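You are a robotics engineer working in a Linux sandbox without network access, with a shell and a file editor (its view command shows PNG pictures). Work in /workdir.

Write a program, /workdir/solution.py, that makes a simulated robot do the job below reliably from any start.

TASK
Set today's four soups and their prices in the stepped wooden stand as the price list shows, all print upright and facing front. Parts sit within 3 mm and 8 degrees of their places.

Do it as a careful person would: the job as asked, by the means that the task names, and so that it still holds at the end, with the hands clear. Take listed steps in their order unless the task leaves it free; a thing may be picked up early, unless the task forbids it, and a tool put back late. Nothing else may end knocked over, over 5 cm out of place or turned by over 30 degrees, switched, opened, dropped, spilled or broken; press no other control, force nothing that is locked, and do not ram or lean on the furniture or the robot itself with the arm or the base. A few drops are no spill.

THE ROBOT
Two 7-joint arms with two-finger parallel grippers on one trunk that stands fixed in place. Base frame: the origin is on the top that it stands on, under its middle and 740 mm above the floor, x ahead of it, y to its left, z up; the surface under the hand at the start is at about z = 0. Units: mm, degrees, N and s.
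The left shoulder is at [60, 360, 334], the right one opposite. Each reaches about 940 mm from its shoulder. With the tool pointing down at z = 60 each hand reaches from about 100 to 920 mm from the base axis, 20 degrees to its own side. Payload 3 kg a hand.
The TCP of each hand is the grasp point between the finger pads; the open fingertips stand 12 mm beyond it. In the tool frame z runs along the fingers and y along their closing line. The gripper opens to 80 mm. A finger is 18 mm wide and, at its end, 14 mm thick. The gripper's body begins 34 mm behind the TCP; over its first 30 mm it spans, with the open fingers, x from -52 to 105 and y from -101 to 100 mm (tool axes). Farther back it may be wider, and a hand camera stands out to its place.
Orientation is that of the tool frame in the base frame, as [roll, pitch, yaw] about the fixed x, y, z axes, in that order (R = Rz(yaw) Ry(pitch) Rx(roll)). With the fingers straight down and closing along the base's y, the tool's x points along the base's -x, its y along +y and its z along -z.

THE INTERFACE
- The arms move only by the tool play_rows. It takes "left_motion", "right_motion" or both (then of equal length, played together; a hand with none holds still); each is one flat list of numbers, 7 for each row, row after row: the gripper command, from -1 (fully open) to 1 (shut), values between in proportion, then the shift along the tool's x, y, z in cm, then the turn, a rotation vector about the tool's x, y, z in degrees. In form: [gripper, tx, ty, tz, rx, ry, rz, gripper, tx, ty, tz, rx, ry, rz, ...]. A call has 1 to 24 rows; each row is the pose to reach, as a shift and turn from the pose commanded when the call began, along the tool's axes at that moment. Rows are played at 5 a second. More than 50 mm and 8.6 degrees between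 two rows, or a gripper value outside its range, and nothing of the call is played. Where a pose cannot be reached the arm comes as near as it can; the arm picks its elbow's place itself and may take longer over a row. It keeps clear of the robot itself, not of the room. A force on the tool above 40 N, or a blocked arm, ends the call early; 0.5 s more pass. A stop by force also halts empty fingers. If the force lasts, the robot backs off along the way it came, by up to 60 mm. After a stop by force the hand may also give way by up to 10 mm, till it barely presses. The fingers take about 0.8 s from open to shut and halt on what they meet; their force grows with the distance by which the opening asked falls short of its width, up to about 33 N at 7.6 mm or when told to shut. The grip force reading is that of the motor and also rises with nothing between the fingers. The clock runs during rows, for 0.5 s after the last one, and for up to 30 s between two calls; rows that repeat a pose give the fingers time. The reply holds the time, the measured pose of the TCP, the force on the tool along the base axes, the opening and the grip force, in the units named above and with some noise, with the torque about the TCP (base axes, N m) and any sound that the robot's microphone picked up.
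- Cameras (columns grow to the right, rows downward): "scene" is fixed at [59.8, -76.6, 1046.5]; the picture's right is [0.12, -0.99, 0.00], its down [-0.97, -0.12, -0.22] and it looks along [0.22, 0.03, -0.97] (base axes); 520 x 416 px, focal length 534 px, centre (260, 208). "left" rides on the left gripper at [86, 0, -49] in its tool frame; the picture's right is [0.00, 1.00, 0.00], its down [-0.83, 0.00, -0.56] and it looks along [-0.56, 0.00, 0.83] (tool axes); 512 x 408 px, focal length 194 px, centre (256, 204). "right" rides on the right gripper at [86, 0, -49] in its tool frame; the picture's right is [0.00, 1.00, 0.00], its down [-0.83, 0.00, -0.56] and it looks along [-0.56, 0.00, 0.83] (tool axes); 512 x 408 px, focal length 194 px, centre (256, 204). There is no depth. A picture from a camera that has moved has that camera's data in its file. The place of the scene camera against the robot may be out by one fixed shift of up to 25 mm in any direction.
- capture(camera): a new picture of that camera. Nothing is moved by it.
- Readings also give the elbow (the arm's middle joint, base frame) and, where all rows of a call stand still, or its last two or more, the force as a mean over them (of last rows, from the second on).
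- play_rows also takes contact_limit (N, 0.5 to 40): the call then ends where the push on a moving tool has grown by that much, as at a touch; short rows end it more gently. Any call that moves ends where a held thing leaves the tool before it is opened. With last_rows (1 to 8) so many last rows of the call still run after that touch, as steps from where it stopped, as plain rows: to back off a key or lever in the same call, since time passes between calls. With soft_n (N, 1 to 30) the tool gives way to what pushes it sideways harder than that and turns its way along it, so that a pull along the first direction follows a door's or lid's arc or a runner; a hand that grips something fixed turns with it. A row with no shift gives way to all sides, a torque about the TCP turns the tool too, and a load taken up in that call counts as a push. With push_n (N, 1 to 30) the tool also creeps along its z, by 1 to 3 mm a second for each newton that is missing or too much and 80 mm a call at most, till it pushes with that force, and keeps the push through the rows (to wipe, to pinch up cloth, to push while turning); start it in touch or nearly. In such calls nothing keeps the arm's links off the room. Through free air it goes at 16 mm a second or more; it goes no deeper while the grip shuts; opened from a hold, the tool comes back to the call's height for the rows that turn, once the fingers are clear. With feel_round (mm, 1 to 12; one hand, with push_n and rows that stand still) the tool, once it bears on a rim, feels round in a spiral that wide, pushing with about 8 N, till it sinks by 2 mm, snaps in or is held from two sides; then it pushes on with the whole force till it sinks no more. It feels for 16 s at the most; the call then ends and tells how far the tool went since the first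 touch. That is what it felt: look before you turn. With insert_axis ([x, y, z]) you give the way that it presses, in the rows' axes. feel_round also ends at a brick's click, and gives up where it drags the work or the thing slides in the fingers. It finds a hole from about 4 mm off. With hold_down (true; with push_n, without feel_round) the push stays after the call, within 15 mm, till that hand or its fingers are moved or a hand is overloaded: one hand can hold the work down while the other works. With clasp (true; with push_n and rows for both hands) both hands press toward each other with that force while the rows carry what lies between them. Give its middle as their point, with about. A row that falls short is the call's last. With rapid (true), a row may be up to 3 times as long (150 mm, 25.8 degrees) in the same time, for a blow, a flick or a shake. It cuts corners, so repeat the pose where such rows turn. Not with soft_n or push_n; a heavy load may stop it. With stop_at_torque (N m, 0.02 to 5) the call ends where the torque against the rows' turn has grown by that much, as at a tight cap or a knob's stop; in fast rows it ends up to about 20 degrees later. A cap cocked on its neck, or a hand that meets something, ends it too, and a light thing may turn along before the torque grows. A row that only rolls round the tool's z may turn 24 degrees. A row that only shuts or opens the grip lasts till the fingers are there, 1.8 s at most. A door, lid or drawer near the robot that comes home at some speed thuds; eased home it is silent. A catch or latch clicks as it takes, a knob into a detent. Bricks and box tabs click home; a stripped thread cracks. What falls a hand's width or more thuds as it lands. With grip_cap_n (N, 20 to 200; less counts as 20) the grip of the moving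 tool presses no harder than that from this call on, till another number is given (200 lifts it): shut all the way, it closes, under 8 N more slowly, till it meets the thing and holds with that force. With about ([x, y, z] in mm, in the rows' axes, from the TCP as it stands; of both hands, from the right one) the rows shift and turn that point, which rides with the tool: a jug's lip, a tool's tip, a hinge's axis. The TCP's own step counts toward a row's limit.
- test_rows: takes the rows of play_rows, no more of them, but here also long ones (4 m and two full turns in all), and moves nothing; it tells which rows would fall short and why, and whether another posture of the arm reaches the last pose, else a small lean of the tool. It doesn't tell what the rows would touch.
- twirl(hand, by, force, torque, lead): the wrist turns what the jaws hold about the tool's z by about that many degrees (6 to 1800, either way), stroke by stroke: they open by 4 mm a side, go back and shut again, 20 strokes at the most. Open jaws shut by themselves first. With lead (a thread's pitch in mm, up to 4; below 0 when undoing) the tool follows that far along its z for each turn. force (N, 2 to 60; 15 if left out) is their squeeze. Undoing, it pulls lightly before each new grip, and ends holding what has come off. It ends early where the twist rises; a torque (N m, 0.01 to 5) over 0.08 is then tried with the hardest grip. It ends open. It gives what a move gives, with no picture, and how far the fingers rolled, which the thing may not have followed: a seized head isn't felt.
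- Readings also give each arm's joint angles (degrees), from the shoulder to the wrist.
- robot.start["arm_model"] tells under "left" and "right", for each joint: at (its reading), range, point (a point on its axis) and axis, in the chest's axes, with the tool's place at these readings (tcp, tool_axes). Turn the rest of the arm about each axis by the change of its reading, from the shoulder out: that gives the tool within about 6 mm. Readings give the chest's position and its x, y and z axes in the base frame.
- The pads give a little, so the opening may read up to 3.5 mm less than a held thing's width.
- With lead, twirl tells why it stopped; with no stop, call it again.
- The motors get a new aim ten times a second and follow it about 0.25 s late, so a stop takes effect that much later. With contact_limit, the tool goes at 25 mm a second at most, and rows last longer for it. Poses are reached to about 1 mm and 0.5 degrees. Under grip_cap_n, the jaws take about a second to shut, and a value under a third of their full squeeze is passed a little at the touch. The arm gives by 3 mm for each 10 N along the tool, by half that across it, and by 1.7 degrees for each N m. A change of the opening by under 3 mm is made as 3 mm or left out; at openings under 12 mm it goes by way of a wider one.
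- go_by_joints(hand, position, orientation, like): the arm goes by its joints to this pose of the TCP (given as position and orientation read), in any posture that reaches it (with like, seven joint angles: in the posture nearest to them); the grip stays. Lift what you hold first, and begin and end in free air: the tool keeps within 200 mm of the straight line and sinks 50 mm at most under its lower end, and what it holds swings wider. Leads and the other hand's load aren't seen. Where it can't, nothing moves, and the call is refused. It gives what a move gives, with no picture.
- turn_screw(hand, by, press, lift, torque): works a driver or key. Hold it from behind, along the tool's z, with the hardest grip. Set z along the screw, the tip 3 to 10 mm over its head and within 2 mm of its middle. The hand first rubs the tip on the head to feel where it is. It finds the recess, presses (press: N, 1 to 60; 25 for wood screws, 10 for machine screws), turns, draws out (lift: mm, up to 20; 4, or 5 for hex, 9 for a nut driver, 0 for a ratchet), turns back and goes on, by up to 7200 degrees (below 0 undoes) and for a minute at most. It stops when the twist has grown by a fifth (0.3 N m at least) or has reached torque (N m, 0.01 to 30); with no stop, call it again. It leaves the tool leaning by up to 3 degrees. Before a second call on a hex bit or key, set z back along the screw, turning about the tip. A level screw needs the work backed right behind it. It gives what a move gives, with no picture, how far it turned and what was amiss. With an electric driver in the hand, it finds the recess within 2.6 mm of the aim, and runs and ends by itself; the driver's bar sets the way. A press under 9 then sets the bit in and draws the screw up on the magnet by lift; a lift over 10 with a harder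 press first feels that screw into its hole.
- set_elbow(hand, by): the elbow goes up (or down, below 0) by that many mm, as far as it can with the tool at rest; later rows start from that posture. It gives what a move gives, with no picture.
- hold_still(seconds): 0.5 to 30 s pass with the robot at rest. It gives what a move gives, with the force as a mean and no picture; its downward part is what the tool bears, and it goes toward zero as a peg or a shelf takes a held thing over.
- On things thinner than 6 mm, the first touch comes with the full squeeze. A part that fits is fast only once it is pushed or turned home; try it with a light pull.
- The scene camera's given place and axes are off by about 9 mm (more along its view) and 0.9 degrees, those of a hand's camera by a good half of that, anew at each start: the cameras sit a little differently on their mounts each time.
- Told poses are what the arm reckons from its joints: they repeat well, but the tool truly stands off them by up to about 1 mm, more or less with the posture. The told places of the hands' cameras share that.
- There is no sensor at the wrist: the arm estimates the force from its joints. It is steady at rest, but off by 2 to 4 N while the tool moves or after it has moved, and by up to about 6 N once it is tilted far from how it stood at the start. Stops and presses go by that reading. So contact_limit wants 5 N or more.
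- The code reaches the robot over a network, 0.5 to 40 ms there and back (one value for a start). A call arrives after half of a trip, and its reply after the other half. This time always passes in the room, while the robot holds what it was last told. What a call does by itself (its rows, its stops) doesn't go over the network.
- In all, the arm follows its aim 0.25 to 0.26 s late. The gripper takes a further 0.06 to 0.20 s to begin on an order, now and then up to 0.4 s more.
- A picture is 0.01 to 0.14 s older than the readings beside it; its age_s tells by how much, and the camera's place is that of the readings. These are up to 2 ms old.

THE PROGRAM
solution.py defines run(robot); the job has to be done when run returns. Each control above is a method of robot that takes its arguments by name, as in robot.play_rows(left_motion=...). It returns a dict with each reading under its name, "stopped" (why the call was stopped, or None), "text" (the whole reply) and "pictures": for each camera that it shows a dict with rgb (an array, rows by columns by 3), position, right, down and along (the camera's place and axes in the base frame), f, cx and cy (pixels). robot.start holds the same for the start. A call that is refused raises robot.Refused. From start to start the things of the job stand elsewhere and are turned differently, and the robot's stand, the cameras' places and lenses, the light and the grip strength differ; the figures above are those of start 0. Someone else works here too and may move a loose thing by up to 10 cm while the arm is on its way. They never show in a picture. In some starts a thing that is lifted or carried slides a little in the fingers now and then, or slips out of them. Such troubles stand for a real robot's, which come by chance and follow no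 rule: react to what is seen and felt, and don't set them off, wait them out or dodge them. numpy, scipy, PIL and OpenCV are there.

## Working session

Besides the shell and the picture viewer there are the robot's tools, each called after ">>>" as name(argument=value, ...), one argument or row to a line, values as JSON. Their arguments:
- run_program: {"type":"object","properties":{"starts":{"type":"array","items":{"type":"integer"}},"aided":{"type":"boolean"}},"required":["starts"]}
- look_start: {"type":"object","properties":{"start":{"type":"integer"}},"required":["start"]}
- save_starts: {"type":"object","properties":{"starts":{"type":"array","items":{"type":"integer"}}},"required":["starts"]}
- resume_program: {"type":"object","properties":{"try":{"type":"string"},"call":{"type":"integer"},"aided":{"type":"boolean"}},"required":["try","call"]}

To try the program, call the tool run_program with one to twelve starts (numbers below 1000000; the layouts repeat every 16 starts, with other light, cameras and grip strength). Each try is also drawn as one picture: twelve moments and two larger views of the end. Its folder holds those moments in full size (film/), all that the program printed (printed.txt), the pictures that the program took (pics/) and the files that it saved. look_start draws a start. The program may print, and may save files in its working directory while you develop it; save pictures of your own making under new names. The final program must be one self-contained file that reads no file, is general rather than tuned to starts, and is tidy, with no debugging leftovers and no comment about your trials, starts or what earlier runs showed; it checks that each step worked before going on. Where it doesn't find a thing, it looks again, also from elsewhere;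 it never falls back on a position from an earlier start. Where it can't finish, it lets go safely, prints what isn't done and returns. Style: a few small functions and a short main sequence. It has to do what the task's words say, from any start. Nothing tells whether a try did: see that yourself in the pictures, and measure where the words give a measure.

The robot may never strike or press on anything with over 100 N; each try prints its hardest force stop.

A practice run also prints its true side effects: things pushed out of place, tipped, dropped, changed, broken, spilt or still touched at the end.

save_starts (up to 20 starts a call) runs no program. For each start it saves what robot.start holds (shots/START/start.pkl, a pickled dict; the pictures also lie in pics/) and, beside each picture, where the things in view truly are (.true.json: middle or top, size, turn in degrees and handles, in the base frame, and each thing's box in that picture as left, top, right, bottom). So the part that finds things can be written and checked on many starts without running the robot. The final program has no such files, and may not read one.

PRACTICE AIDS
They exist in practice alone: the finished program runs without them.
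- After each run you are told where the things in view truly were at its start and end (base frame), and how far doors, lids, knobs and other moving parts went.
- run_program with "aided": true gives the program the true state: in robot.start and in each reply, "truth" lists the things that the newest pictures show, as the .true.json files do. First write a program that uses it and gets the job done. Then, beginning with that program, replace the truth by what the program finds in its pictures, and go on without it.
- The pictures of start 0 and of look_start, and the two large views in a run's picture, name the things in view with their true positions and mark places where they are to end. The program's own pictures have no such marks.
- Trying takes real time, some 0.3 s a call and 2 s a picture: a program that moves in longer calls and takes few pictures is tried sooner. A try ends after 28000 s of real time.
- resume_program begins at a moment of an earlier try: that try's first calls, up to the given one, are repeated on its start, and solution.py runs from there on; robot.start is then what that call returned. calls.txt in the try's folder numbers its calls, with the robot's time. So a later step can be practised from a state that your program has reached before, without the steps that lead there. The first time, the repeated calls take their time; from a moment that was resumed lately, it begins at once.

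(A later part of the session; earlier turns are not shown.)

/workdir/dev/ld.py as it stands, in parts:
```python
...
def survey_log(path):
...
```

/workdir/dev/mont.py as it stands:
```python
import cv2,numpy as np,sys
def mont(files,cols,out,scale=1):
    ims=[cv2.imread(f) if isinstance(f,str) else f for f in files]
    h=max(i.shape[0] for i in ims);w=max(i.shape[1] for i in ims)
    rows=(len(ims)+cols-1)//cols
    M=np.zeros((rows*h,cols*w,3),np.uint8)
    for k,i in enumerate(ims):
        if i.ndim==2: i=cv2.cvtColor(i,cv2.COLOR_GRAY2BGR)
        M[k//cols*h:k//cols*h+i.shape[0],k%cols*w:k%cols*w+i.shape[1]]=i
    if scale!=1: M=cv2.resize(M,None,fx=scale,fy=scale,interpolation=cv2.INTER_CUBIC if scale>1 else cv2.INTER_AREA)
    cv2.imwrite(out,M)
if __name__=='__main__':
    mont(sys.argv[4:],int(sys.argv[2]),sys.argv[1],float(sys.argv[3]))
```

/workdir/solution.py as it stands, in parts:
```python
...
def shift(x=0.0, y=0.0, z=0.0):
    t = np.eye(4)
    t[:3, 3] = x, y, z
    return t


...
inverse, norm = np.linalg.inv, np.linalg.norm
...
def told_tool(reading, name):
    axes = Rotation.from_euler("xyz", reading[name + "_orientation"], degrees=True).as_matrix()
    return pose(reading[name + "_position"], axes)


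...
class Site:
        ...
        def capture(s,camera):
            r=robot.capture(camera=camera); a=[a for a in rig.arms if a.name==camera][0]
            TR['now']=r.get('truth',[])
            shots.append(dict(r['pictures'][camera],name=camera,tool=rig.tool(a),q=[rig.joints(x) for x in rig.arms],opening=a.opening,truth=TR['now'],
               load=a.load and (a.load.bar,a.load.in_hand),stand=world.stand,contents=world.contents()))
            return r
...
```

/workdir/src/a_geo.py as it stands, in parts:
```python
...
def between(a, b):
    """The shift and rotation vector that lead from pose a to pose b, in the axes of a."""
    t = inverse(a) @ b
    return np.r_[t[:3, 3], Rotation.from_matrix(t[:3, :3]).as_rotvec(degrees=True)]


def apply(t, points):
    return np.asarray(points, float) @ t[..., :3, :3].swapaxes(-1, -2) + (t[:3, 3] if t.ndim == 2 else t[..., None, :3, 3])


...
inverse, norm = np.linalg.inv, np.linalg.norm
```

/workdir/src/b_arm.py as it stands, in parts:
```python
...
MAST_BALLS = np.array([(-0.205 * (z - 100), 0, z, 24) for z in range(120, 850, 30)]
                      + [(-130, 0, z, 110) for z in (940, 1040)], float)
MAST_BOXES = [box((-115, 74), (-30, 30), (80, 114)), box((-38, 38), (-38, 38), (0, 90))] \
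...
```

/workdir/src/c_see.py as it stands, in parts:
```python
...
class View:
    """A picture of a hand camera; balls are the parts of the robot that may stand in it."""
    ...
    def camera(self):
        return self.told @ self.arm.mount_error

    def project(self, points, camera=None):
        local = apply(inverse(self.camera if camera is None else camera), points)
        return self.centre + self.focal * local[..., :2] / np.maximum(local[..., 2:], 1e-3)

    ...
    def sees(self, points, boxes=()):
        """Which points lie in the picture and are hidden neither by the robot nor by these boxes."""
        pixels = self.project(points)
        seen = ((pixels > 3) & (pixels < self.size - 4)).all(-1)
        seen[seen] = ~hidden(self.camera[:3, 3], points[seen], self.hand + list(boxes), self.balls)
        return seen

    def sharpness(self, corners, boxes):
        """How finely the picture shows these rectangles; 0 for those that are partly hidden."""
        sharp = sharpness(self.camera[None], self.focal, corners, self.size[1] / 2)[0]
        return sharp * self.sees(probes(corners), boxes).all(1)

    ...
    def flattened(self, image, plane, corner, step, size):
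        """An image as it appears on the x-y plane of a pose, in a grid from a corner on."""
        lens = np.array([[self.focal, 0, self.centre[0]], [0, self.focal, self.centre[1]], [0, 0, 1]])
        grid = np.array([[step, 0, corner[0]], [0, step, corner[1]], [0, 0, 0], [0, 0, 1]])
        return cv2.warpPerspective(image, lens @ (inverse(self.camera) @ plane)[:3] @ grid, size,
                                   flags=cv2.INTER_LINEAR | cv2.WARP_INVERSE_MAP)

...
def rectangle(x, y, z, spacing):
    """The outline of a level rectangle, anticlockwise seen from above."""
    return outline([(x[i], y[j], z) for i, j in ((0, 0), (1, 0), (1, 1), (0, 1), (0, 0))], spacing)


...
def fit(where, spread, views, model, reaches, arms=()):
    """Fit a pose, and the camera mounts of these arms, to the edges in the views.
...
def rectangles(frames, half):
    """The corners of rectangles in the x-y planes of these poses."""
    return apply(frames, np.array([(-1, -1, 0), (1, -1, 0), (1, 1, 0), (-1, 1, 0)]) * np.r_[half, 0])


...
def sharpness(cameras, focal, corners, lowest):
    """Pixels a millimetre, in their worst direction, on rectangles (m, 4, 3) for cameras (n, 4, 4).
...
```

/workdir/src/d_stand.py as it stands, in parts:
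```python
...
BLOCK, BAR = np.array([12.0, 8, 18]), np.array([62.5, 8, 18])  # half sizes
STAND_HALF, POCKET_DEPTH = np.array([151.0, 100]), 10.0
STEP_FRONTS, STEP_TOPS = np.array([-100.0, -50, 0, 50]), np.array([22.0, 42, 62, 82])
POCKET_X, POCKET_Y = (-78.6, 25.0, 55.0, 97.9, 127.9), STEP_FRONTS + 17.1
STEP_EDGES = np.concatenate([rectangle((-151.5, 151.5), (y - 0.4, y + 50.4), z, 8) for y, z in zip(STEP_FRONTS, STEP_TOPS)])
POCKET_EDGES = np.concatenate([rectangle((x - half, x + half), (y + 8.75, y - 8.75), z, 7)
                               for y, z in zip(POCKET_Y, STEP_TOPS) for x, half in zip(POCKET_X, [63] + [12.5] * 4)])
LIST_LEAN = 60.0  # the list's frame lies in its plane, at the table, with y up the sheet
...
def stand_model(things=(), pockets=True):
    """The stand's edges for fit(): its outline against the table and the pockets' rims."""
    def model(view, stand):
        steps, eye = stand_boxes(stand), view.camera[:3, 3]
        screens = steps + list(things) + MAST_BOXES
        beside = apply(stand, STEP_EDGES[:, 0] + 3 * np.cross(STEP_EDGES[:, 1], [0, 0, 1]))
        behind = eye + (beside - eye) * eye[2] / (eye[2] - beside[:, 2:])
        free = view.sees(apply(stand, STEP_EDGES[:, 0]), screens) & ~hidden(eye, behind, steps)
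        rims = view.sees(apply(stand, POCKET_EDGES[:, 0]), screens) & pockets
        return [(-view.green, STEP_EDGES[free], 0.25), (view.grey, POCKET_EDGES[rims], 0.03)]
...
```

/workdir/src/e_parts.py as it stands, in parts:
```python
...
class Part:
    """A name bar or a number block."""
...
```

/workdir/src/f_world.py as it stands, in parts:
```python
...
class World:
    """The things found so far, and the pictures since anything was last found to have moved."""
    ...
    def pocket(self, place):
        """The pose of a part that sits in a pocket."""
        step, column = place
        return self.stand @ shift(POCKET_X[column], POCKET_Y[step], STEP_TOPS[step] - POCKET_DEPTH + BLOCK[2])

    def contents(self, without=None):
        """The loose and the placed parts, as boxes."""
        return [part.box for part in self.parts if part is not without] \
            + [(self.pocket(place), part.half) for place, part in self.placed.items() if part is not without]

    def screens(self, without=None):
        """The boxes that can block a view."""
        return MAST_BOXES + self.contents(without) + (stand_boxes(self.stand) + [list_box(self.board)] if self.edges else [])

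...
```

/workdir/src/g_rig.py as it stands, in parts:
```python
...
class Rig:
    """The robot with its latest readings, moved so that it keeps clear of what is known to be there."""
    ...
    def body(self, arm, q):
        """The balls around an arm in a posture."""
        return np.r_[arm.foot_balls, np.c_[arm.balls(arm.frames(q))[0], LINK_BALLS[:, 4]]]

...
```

View /workdir/dev/a.png

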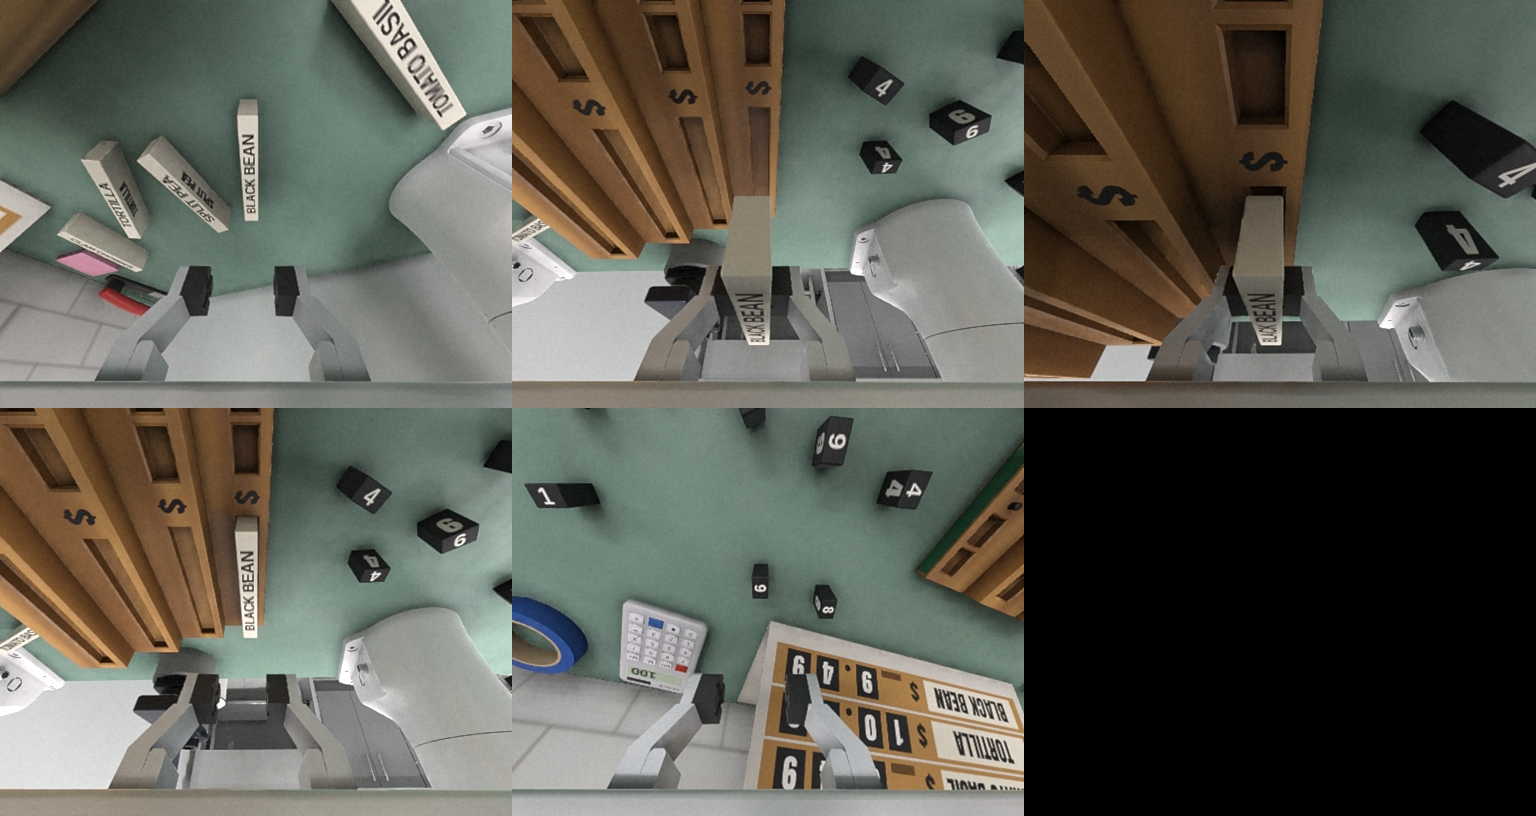

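View /workdir/runs/015_start5/film.png

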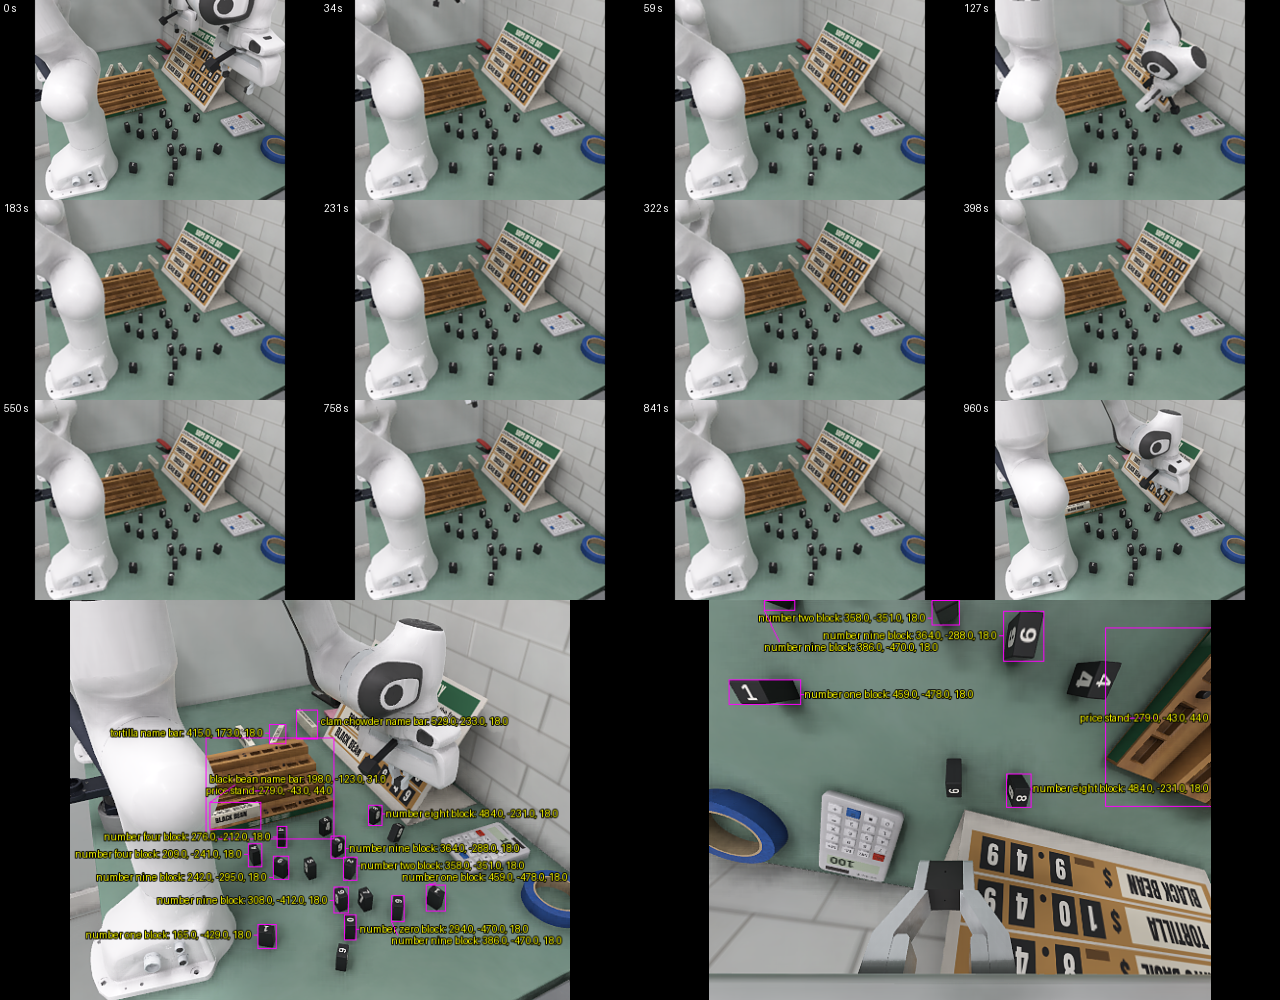

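```bash
cd /workdir/dev; cat >> ld.py <<'E'
def exec_log(path):
    d=pickle.load(open(path+'/log.pkl','rb'))
    class R: start=d['start']
    w=World(); rig=Rig(R,w); A={a.name:a for a in rig.arms}
    for h in A: A[h].mount_error=d['mounts'][h]
    w.stand,w.board,w.edges,w.clutter,w.wanted=[d[k] for k in('stand','board','edges','clutter','wanted')]
    def view(i):
        s=d['shots'][i]; a=A[s['name']]; a.opening=s['opening']
        if a.red_gain is None and i!=(j:=[k for k,x in enumerate(d['shots']) if x['name']==s['name']][0]): view(j); a.opening=s['opening']
        v=View(s,a,s['tool'],np.concatenate([MAST_BALLS]+[rig.body(a,q) for a,q in zip(rig.arms,s['q'])])); v.raw=s['rgb']; v.s=s
        return v
    return d,rig,w,view
def overlay(v,sets,crop=(156,60,356,360),z=3,gain=1.6):
    x0,y0,x1,y1=crop
    im=cv2.resize(np.uint8(np.clip(255*(v.raw[y0:y1,x0:x1,::-1]/255.)**(1/gain),0,255)),None,fx=z,fy=z,interpolation=cv2.INTER_CUBIC)
    for pts,c in sets:
        for p in v.project(pts):
            q=(p+0.5-(x0,y0))*z-0.5
            if abs(q).max()<5000: cv2.circle(im,tuple(np.int32(q*16)),16,c,-1,cv2.LINE_AA,4)
    return im
E
cat > t34.py <<'E'
from ld import *
d,rig,w,view=exec_log('../runs/015_start5')
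ims=[]
for i in (47,48):
    v=view(i); s=v.s; p=Part(BAR,s['tool']@s['load'][1])
    things=s['contents']+[(p.pose,p.half+2)]
    st,sh=fit(s['stand'],[2,2,1,.3,.3,1],[v],stand_model(things),[2,2]); print(sh,between(s['stand'],st))
    E=stand_model(things)(v,st)
    ims.append(overlay(v,[(apply(st,E[0][1][:,0]),(0,0,255)),(apply(st,E[1][1][:,0]),(0,255,0)),(apply(p.pose,np.concatenate(p.edges)[:,0]),(255,0,0))],(130,0,330,350),3))
mont(ims,2,'a.png')
E
python t34.py
```

```text
0.9591836734693877 [ 0.01  0.63 -0.63  0.08 -0.04  0.02]
0.8269230769230769 [-0.1   1.13 -0.94  0.   -0.1  -0.01]
```

View /workdir/dev/a.png

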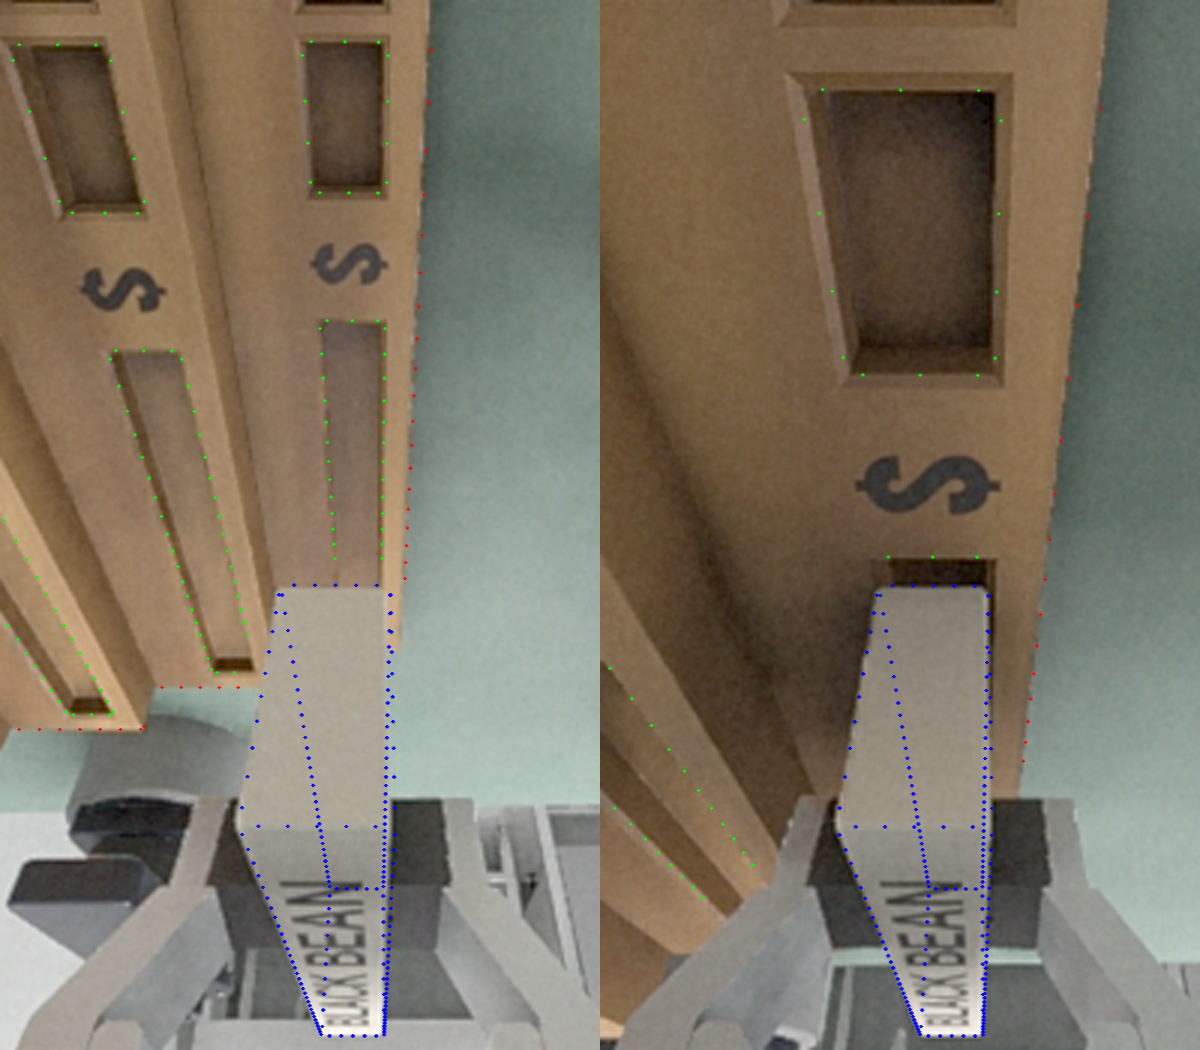

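```bash
cd /workdir; cat > dev/hook_x2.py <<'E'

def run(robot):
    R=[robot.start]
    def tool(): return told_tool(R[0],'right')
    def slide(goal,stride,**k):
        way=between(tool(),goal); n=int(min(24,np.ceil(max(norm(way[:3])/stride,1))))
        rows=[v for p in np.linspace(0,1,n+1)[1:] for v in (1.0,*(way[:3]*p/10).tolist(),*(way[3:]*p).tolist())]
        R[0]=robot.play_rows(right_motion=rows,**k); return R[0]['stopped']
    R[0]=robot.hold_still(seconds=0.5)
    T=tool(); print(np.round(T,3).tolist())
    for dx,dy in [(0,0)]+[(0,y) for y in (-2,-1.5,-1,-.5,.5,1)]+[(x,-.4) for x in (-2,-1,1,2)]:
        top=T@shift(dx,dy,0); top=shift(z=-4)@top
        slide(top,5); R[0]=robot.hold_still(seconds=0.5); a=between(T,tool())
        st=slide(shift(z=-8)@top,1,contact_limit=7); b=between(T,tool()); f=R[0]['right_wrist_force']
        R[0]=robot.hold_still(seconds=0.5); c=between(T,tool())
        print(dx,dy,'top',a[:3].round(1),'stop',bool(st),b[:3].round(1),f,c[:3].round(1),R[0]['right_wrist_force'])
        slide(shift(z=top[2,3]-tool()[2,3])@tool(),3)
E
cat src/*.py dev/hook_x2.py > solution.py
```

```text
(no output)
```

>>> resume_program(
  try="runs/015_start5",
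  call=479,
)

```text
start 5: the program ran to its end; ended at 987 s after 56 calls; force stops 0; side effects: pb name is still touched; picture: runs/016_start5/film.png
truly, at the start (base frame, mm): price stand middle [279.0, -43.0, 44.0], turned -2.0 degrees; clam chowder name bar middle [529.0, 233.0, 18.0], turned 89.0 degrees; number one block middle [459.0, -478.0, 18.0], turned 108.0 degrees; number two block middle [358.0, -351.0, 18.0], turned -143.0 degrees; number nine block middle [308.0, -412.0, 18.0], turned -92.0 degrees; number nine block middle [364.0, -288.0, 18.0], turned 14.0 degrees; number eight block middle [484.0, -231.0, 18.0], turned 17.0 degrees; number four block middle [276.0, -212.0, 18.0], turned -117.0 degrees; number nine block middle [242.0, -295.0, 18.0], turned 120.0 degrees; tortilla name bar middle [415.0, 173.0, 18.0], turned -125.0 degrees; number one block middle [165.0, -429.0, 18.0], turned 145.0 degrees; number zero block middle [294.0, -470.0, 18.0], turned 66.0 degrees; number four block middle [209.0, -241.0, 18.0], turned 92.0 degrees; number nine block middle [386.0, -470.0, 18.0], turned 59.0 degrees; black bean name bar middle [263.0, 210.0, 18.0], turned -118.0 degrees; number nine block middle [256.0, -516.0, 18.0], turned 53.0 degrees
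truly, at the end (base frame, mm): price stand middle [279.0, -43.0, 44.0], turned -2.0 degrees; clam chowder name bar middle [529.0, 233.0, 18.0], turned 89.0 degrees; number one block middle [459.0, -478.0, 18.0], turned 108.0 degrees; number two block middle [358.0, -351.0, 18.0], turned -143.0 degrees; number nine block middle [308.0, -412.0, 18.0], turned -92.0 degrees; number nine block middle [364.0, -288.0, 18.0], turned 14.0 degrees; number eight block middle [484.0, -231.0, 18.0], turned 17.0 degrees; number four block middle [276.0, -212.0, 18.0], turned -117.0 degrees; number nine block middle [242.0, -295.0, 18.0], turned 120.0 degrees; tortilla name bar middle [415.0, 173.0, 18.0], turned -125.0 degrees; number one block middle [165.0, -429.0, 18.0], turned 145.0 degrees; number zero block middle [294.0, -470.0, 18.0], turned 66.0 degrees; number four block middle [209.0, -241.0, 18.0], turned 92.0 degrees; number nine block middle [386.0, -470.0, 18.0], turned 59.0 degrees; black bean name bar middle [201.0, -123.0, 41.0], turned -2.0 degrees; number nine block middle [256.0, -516.0, 18.0], turned 53.0 degrees
[[0.977, -0.037, -0.208, 223.8], [-0.036, -0.999, 0.009, -123.9], [-0.208, -0.002, -0.978, 55.5], [0.0, 0.0, 0.0, 1.0]]
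0 0 top [ 0.7 -0.2  3.7] stop True [ 0.5 -0.3  6.4] [-1.6, -0.2, 0.9] [0.6 0.1 6.2] [-3.1, -0.3, 1.5]
0 -2 top [ 1.5 -2.2  4. ] stop True [ 1.8 -2.4  5.5] [0.4, 1.0, 0.1] [ 1.8 -2.3  5.5] [0.3, 1.0, 0.1]
0 -1.5 top [ 0.7 -1.5  3.7] stop True [ 1.  -1.4  5.7] [-1.4, 0.5, -0.7] [ 1.  -1.4  5.6] [-1.2, 0.2, -0.7]
0 -1 top [ 0.7 -1.4  3.9] stop True [ 0.8 -1.3  6.4] [0.4, -0.1, -0.7] [ 0.8 -1.3  6.4] [0.1, -0.2, -0.5]
0 -0.5 top [0.7 0.  3.5] stop True [ 1.4 -0.2  5.3] [-0.8, -0.1, 0.3] [ 1.4 -0.1  5.3] [-0.8, 0.0, 0.3]
0 0.5 top [ 1.  -0.1  3.6] stop True [0.8 0.2 6.4] [-1.4, -0.7, 0.1] [1.  0.6 6. ] [-3.6, -0.9, 0.2]
0 1 top [0.4 0.5 4.3] stop True [0.7 0.3 6.6] [-1.5, 0.0, 0.3] [0.6 0.3 6.6] [-1.3, 0.1, -0.2]
-2 -0.4 top [-0.8 -0.9  3.6] stop False [ 0.9  0.1 11.4] [-0.3, -0.2, -0.2] [ 1.   0.1 11.3] [-0.3, -0.1, 0.0]
-1 -0.4 top [-0.7 -0.   4. ] stop False [ 1.1 -0.1 11.2] [-2.7, 0.2, 0.1] [ 1.2 -0.5 11.6] [-0.9, -2.0, -0.5]
1 -0.4 top [ 1.9 -0.   4.4] stop True [ 2.6 -0.3  5.6] [-0.4, 0.3, 1.6] [ 2.6 -0.2  5.6] [-0.3, 0.2, 1.5]
2 -0.4 top [ 2.1 -0.1  3.8] stop True [ 3.7 -0.2  5.3] [-0.7, -0.7, -0.5] [ 3.7 -0.2  5.3] [-0.7, -0.4, -0.8]
```

```bash
cd /workdir; cat > dev/hook_x2.py <<'E'

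def run(robot):
    R=[robot.start]
    def tool(): return told_tool(R[0],'right')
    def slide(goal,stride,**k):
        way=between(tool(),goal); n=int(min(24,np.ceil(max(norm(way[:3])/stride,1))))
        rows=[v for p in np.linspace(0,1,n+1)[1:] for v in (1.0,*(way[:3]*p/10).tolist(),*(way[3:]*p).tolist())]
        R[0]=robot.play_rows(right_motion=rows,**k); return R[0]['stopped']
    R[0]=robot.hold_still(seconds=0.5)
    T=tool(); rel=lambda: np.r_[tool()[:3,3]-T[:3,3],between(T,tool())[3:]].round(1)
    for dx,dy in [(0,0),(1,0),(-1.3,1.5),(-3.5,0),(0.5,-1.5),(-3,2)]:
        top=shift(dx,dy,-4)@T
        slide(top,5)
        st=slide(shift(z=-8)@top,1,contact_limit=7); b=rel(); t=R[0]['time']
        R[0]=robot.play_rows(right_motion=[1.0,0,0,0,0,0,0]*4,push_n=8,feel_round=3,insert_axis=(-tool()[2,:3]).tolist())
        print(dx,dy,bool(st),b,'->',rel(),R[0]['right_wrist_force'],round(R[0]['time']-t,1),R[0]['stopped'],[l for l in R[0]['text'].split('\n') if not l.startswith(('left','right','chest','time'))][:3])
        slide(shift(z=T[2,3]-tool()[2,3])@tool(),3); slide(T,3)
        robot.capture(camera='right')
E
cat src/*.py dev/hook_x2.py > solution.py
```

```text
(no output)
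```

>>> resume_program(
  try="runs/015_start5",
  call=479,
)

```text
start 5: the program ran to its end; ended at 996 s after 37 calls; force stops 0; side effects: pb name is still touched; picture: runs/017_start5/film.png
truly, at the start (base frame, mm): price stand middle [279.0, -43.0, 44.0], turned -2.0 degrees; clam chowder name bar middle [529.0, 233.0, 18.0], turned 89.0 degrees; number one block middle [459.0, -478.0, 18.0], turned 108.0 degrees; number two block middle [358.0, -351.0, 18.0], turned -143.0 degrees; number nine block middle [308.0, -412.0, 18.0], turned -92.0 degrees; number nine block middle [364.0, -288.0, 18.0], turned 14.0 degrees; number eight block middle [484.0, -231.0, 18.0], turned 17.0 degrees; number four block middle [276.0, -212.0, 18.0], turned -117.0 degrees; number nine block middle [242.0, -295.0, 18.0], turned 120.0 degrees; tortilla name bar middle [415.0, 173.0, 18.0], turned -125.0 degrees; number one block middle [165.0, -429.0, 18.0], turned 145.0 degrees; number zero block middle [294.0, -470.0, 18.0], turned 66.0 degrees; number four block middle [209.0, -241.0, 18.0], turned 92.0 degrees; number nine block middle [386.0, -470.0, 18.0], turned 59.0 degrees; black bean name bar middle [263.0, 210.0, 18.0], turned -118.0 degrees; number nine block middle [256.0, -516.0, 18.0], turned 53.0 degrees
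truly, at the end (base frame, mm): price stand middle [279.0, -44.0, 44.0], turned -2.0 degrees; clam chowder name bar middle [529.0, 233.0, 18.0], turned 89.0 degrees; number one block middle [459.0, -478.0, 18.0], turned 108.0 degrees; number two block middle [358.0, -351.0, 18.0], turned -143.0 degrees; number nine block middle [308.0, -412.0, 18.0], turned -92.0 degrees; number nine block middle [364.0, -288.0, 18.0], turned 14.0 degrees; number eight block middle [484.0, -231.0, 18.0], turned 17.0 degrees; number four block middle [276.0, -212.0, 18.0], turned -117.0 degrees; number nine block middle [242.0, -295.0, 18.0], turned 120.0 degrees; tortilla name bar middle [415.0, 173.0, 18.0], turned -125.0 degrees; number one block middle [165.0, -429.0, 18.0], turned 145.0 degrees; number zero block middle [294.0, -470.0, 18.0], turned 66.0 degrees; number four block middle [209.0, -241.0, 18.0], turned 92.0 degrees; number nine block middle [386.0, -470.0, 18.0], turned 59.0 degrees; black bean name bar middle [199.0, -123.0, 48.0], turned -2.0 degrees; number nine block middle [256.0, -516.0, 18.0], turned 53.0 degrees
0.1  -0.1] [-1.2, -0.7, 2.8] 3.0 stopped in row 4 (right hand): it sank and bears again, or is held from two sides; the commanded pose is now the measured one ['the right tool went since the first touch: [-0.2, -1.1, -8.0]', 'stopped in row 4 (right hand): it sank and bears again, or is held from two sides; the commanded pose is now the measured one']
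1 0 True [ 1.4  0.  -6.   0.1  0.1  0.3] -> [ -1.1  -0.6 -14.9  -0.2  -0.6   0. ] [0.5, -0.6, 1.3] 4.6 stopped in row 4 (right hand): it sank and bears again, or is held from two sides; the commanded pose is now the measured one ['the right tool went since the first touch: [-2.7, -0.6, -8.9]', 'stopped in row 4 (right hand): it sank and bears again, or is held from two sides; the commanded pose is now the measured one']
-1.3 1.5 True [-0.9  1.6 -5.9  0.1 -0.4 -0.2] -> [ -1.1  -0.1 -15.3  -0.1   2.    0.4] [-1.5, -1.1, 7.1] 3.9 stopped in row 4 (right hand): it sank and bears again, or is held from two sides; the commanded pose is now the measured one ['the right tool went since the first touch: [-0.3, -2.0, -9.2]', 'stopped in row 4 (right hand): it sank and bears again, or is held from two sides; the commanded pose is now the measured one']
-3.5 0 False [ -3.   -0.3 -11.8   0.   -0.8   0.2] -> [ -1.4  -1.2 -15.4   0.    4.2   0.2] [-1.0, 1.4, -0.3] 10.2 stopped in row 4 (right hand): it sank and bears again, or is held from two sides; the commanded pose is now the measured one ['the right tool went since the first touch: [1.2, -1.0, -2.8]', 'stopped in row 4 (right hand): it sank and bears again, or is held from two sides; the commanded pose is now the measured one']
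0.5 -1.5 True [ 0.3 -1.1 -9.2 -0.1 -0.1  0.1] -> [ -1.7  -0.9 -15.8  -0.    2.5   0.5] [-0.3, -0.7, -0.8] 11.2 stopped in row 4 (right hand): it sank and bears again, or is held from two sides; the commanded pose is now the measured one ['the right tool went since the first touch: [-1.6, 0.1, -2.8]', 'stopped in row 4 (right hand): it sank and bears again, or is held from two sides; the commanded pose is now the measured one']
-3 2 True [-2.9  1.6 -5.5  0.1  0.   0.1] -> [ -1.   -0.7 -13.9  -0.2  -1.    0.2] [-1.8, -0.8, -0.7] 4.0 stopped in row 4 (right hand): it sank and bears again, or is held from two sides; the commanded pose is now the measured one ['the right tool went since the first touch: [1.8, -2.4, -8.3]', 'stopped in row 4 (right hand): it sank and bears again, or is held from two sides; the commanded pose is now the measured one']
```

```bash
cd /workdir/dev; cat > t35.py <<'E'
from ld import *
S=4; acc={}
for r in ['007_start32','007_start33']+['008_start%d'%s for s in range(51,57)]+['013_start%d'%s for s in (58,59,61,62,63)]:
    d,rig,w=survey_log('/workdir/runs/'+r)
    for v in w.views:
        e=apply(inverse(w.stand),v.camera[:3,3])
        for k in range(4):
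            P=w.stand@shift(0,POCKET_Y[k],STEP_TOPS[k])
            im=v.flattened(v.grey,P,(-160+.5/S,-24+.5/S),1/S,(320*S,48*S))
            xs=np.arange(-155,160,10.); C=rectangles(np.array([P@shift(x) for x in xs]),(5,12))
            sh=v.sharpness(C,w.screens())
            for j,x in enumerate(xs):
                if sh[j]>0.75:
                    dx,dy=(e[0]-x)/(e[2]-STEP_TOPS[k]),(e[1]-POCKET_Y[k])/(e[2]-STEP_TOPS[k])
                    for key,ok in (('x+',dx>.15),('x-',dx<-.15),('y+',dy>.15),('y-',dy<-.15)):
                        if ok:
                            A=acc.setdefault(key,np.zeros((2,48*S,320*S))); sl=slice(j*10*S,(j+1)*10*S)
                            ref=np.median(im[int(10*S):int(12*S),max(0,(j-2)*10*S):(j+3)*10*S])
                            A[0,:,sl]+=im[:,sl]/max(ref,.05)*sh[j]**2; A[1,:,sl]+=sh[j]**2
out={k:A[0]/(A[1]+1e-6) for k,A in acc.items()}; pickle.dump(out,open('avg.pkl','wb'))
mont([np.uint8(np.clip(out[k][::-1]*190,0,255)) for k in('x+','x-','y+','y-')],1,'a.png')
for k in('x+','x-'):
    p=out[k][(24-5)*S:(24+5)*S].mean(0); g=np.gradient(p); 
    pk=[i for i in range(2,len(g)-2) if abs(g[i])>0.012 and abs(g[i])>=abs(g[i-1]) and abs(g[i])>abs(g[i+1]) and (i+1)%40>1]
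    print(k,[('%.2f'%((i+.5+.5*(g[i-1]-g[i+1])/(g[i-1]-2*g[i]+g[i+1]))/S-160),'%.0f'%(1000*g[i])) for i in pk])
for k in('y+','y-'):
  for nm,cols in(('bar',np.r_[(160-130)*S:(160-30)*S]),('blk',np.concatenate([np.r_[int((160+x-7)*S):int((160+x+7)*S)] for x in POCKET_X[1:]]))):
    p=out[k][:,cols].mean(1); g=np.gradient(p)
    pk=[i for i in range(2,len(g)-2) if abs(g[i])>0.008 and abs(g[i])>=abs(g[i-1]) and abs(g[i])>abs(g[i+1])]
    print(k,nm,[('%.2f'%((i+.5+.5*(g[i-1]-g[i+1])/(g[i-1]-2*g[i]+g[i+1]))/S-24),'%.0f'%(1000*g[i])) for i in pk])
E
time python t35.py | cut -c1-900
```

```text
x+ [('-151.01', '31'), ('-142.77', '-36'), ('-141.88', '-48'), ('-140.96', '-58'), ('-15.14', '47'), ('-5.96', '-28'), ('1.64', '32'), ('12.92', '-50'), ('38.02', '56'), ('43.02', '-64'), ('67.79', '48'), ('71.68', '-20'), ('78.40', '41'), ('85.98', '-79'), ('110.30', '70'), ('111.21', '52'), ('115.33', '-76'), ('139.47', '29'), ('140.88', '48'), ('141.86', '51'), ('151.32', '-58')]
x- [('-151.96', '52'), ('-143.59', '-61'), ('-142.33', '-31'), ('-21.38', '-13'), ('-18.95', '-13'), ('-16.64', '51'), ('-15.26', '51'), ('-5.18', '-28'), ('2.69', '34'), ('12.23', '-36'), ('37.35', '50'), ('41.96', '-46'), ('63.12', '-13'), ('66.75', '40'), ('67.20', '40'), ('69.35', '23'), ('74.21', '-27'), ('84.95', '-38'), ('104.46', '-13'), ('109.46', '57'), ('111.32', '37'), ('114.43', '-51'), ('139.24', '53'), ('140.84', '48'), ('141.63', '39'), ('149.59', '-13')]
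y+ bar [('-16.95', '34'), ('-9.54', '-39'), ('-7.98', '-56'), ('-4.90', '14'), ('-3.03', '18'), ('-1.19', '17'), ('9.58', '15')]
y+ blk [('-16.60', '26'), ('-8.98', '-54'), ('-7.68', '-55'), ('-4.27', '15'), ('-2.60', '17'), ('9.43', '35')]
y- bar [('-18.14', '31'), ('-16.75', '48'), ('-9.08', '-40'), ('0.52', '-16'), ('1.71', '-12'), ('4.77', '-17'), ('8.20', '47')]
y- blk [('-19.08', '22'), ('-16.96', '54'), ('-9.69', '-62'), ('-8.96', '-64'), ('0.65', '-9'), ('4.11', '-11'), ('5.01', '-10'), ('7.69', '65')]
real	0m31.661s
user	0m46.287s
sys	0m2.594s
```

View /workdir/dev/a.png

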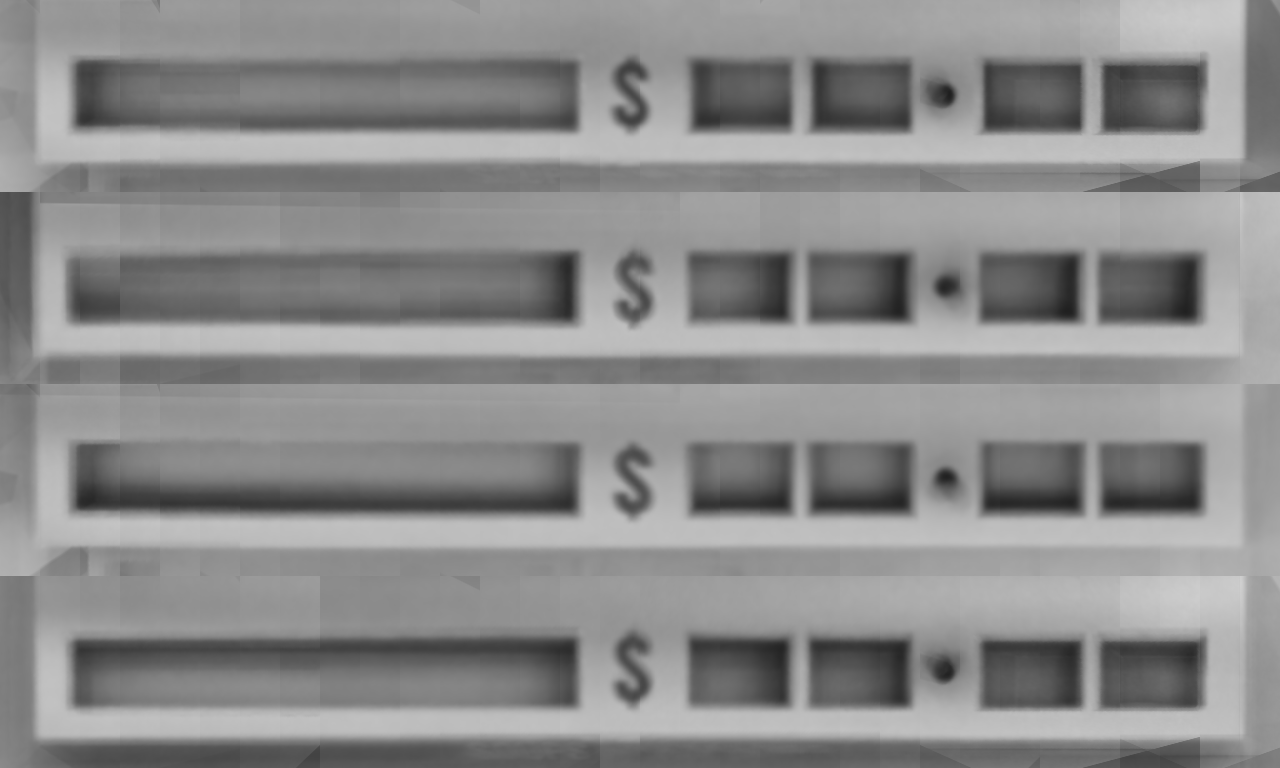

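```bash
cd /workdir; python - <<'E'
import re
p='src/d_stand.py'; s=open(p).read()
s=s.replace("np.array([151.0, 100]), 10.0","np.array([151.0, 100]), 9.0")
s=s.replace("POCKET_X, POCKET_Y = (-78.6, 25.0, 55.0, 97.9, 127.9), STEP_FRONTS + 17.1","POCKET_X, POCKET_Y = (-78.8, 25.0, 55.0, 97.9, 127.9), STEP_FRONTS + 17.1\nPOCKET_RIMS = [(63.5, 9.0, 0.0)] + [(12.7, 8.7, 1.2)] * 4  # half sizes, and the depth of the chamfer")
s=s.replace("""rectangle((x - half, x + half), (y + 8.75, y - 8.75), z, 7)
                               for y, z in zip(POCKET_Y, STEP_TOPS) for x, half in zip(POCKET_X, [63] + [12.5] * 4)])""","""rectangle((x - a, x + a), (y + b, y - b), z - chamfer, 5)
                               for y, z in zip(POCKET_Y, STEP_TOPS) for x, (a, b, chamfer) in zip(POCKET_X, POCKET_RIMS)])""")
s=s.replace("rims = view.sees(apply(stand, POCKET_EDGES[:, 0]), screens) & pockets","rims = view.sees(apply(shift(z=1.2) @ stand, POCKET_EDGES[:, 0]), screens) & pockets")
open(p,'w').write(s)
E
cd dev; cat > t34.py <<'E'
from ld import *
d,rig,w,view=exec_log('../runs/015_start5')
ims=[]; T=view(48).s['tool']
print([between(np.eye(4),a.mount_error) for a in rig.arms])
for i in (47,48):
    v=view(i); s=v.s; p=Part(BAR,s['tool']@s['load'][1])
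    things=s['contents']+[(p.pose,p.half+2)]
    st,sh=fit(s['stand'],[2,2,1,.3,.3,1],[v],stand_model(things),[2,2,2]); print(sh,between(s['stand'],st))
    w.stand=st; print('goal-T',(w.pocket((0,0))@inverse(s['load'][1]))[:3,3]-T[:3,3])
    p2,sh=fit(p.pose,[2,.3,2,.3,2,.3],[v],p.model(MAST_BOXES),[3,2,2]); print('hand',sh,between(p.pose,p2))
    print('goal-T',(w.pocket((0,0))@inverse(p2)@s['tool'])[:3,3]-T[:3,3])
    E=stand_model(things)(v,st)
    ims.append(overlay(v,[(apply(st,E[0][1][:,0]),(0,0,255)),(apply(st,E[1][1][:,0]),(0,255,0)),(apply(p2,np.concatenate(p.edges)[:,0]),(255,0,0))],(130,0,330,350),3))
mont(ims,2,'a.png')
E
python t34.py
```

```text
[array([ 6.14, -0.65, -2.51,  0.27,  0.15, -0.12]), array([-3.89,  0.92, 11.09, -0.46, -0.33, -0.2 ])]
0.9053627760252366 [-0.22  0.9  -0.34  0.05 -0.18  0.2 ]
goal-T [ -0.5   -0.22 -14.68]
hand 0.8840579710144928 [-0.49  0.31 -0.15 -0.05 -0.02  0.15]
goal-T [ -0.03  -0.62 -14.54]
0.6692307692307692 [-0.2   1.33 -0.38  0.07 -0.01 -0.09]
goal-T [ -0.56   0.66 -14.6 ]
hand 0.9714285714285714 [ 0.22  0.1  -0.18 -0.05  0.09  0.04]
goal-T [ -0.81   0.54 -14.38]
```

```bash
cd /workdir/dev; cat > t36.py <<'E'
from ld import *
for r in ['007_start32','008_start52','008_start55','013_start57','013_start60','013_start58','013_start62']:
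    d,rig,w=survey_log('/workdir/runs/'+r); out=[]
    for v in w.views[7:]:
        C=rectangles(np.array([w.pocket((k,j))@shift(z=-9) for k in range(4) for j in range(5)]),(12,8))
        sh=v.sharpness(C,w.screens()); n=(sh>0.4).sum()
        if n>=3:
            st,share=fit(w.stand,[3,3,0,0,0,1],[v],stand_model(w.contents()),[3,2])
            out.append('%d:%.2f/%.1f'%(n,share,norm(between(w.stand,st))))
        else: out.append('-')
    print(r,' '.join(out))
E
time python t36.py | cut -c1-900
```

```text
007_start32 20:0.98/1.0 20:0.99/0.2 15:0.99/0.5 18:0.95/1.1 20:0.96/0.7 16:0.97/0.6 10:0.95/0.5 - - - 5:0.80/1.4 6:0.79/1.4 - - - - - - - - - - - - - - - - 12:0.88/0.7 10:0.82/0.5 - - 11:0.84/1.9 - -
008_start52 14:0.99/0.7 20:1.00/0.3 19:0.98/0.3 20:1.00/0.3 20:0.99/0.3 20:1.00/0.4 20:1.00/0.5 - - - - - - - - - - - - 5:0.75/0.5 - - - - - - -
008_start55 14:1.00/0.3 20:0.99/0.2 20:0.99/0.3 16:0.98/0.9 18:1.00/0.3 20:0.98/0.5 20:0.99/0.9 - 20:0.93/1.2 18:0.87/1.5 8:0.99/0.8 - - - - - - - - 7:0.79/1.7 - 3:0.73/0.9 - - - - - - - -
013_start57 20:0.98/0.5 4:0.96/0.3 20:0.99/0.1 16:0.97/0.1 20:0.96/0.2 20:0.96/0.3 20:0.97/0.3 - 7:0.85/0.4 - - - - 6:0.99/0.2 - - - 12:0.15/1.5 - 9:0.34/4.9 - - - - - - 20:0.15/2.0 - - - - - -
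013_start60 20:0.98/0.3 20:0.96/0.2 20:0.97/0.2 19:0.95/0.4 20:0.95/0.3 16:0.93/0.4 20:0.95/0.2 - - - 12:0.89/0.5 - - 14:0.93/0.4 - 13:0.04/0.9 - 4:0.18/2.3 - - - - - - - -
013_start58 20:1.00/0.3 20:0.99/0.1 18:0.96/0.2 19:1.00/0.2 5:0.99/0.3 20:1.00/0.3 - - - - - - - - - - - -
013_start62 20:0.94/0.3 19:0.96/0.2 20:0.97/0.4 15:0.96/0.3 20:0.99/0.3 19:0.93/0.6 12:0.96/0.2 - 4:0.86/1.0 - - - - 8:0.96/0.2 - - 20:0.93/1.0 - - 17:0.77/0.4 - - 18:0.89/0.6 - - - 3:0.94/1.2 - - - - - 17:0.85/0.3
real	0m14.725s
user	0m21.485s
sys	0m1.172s
```

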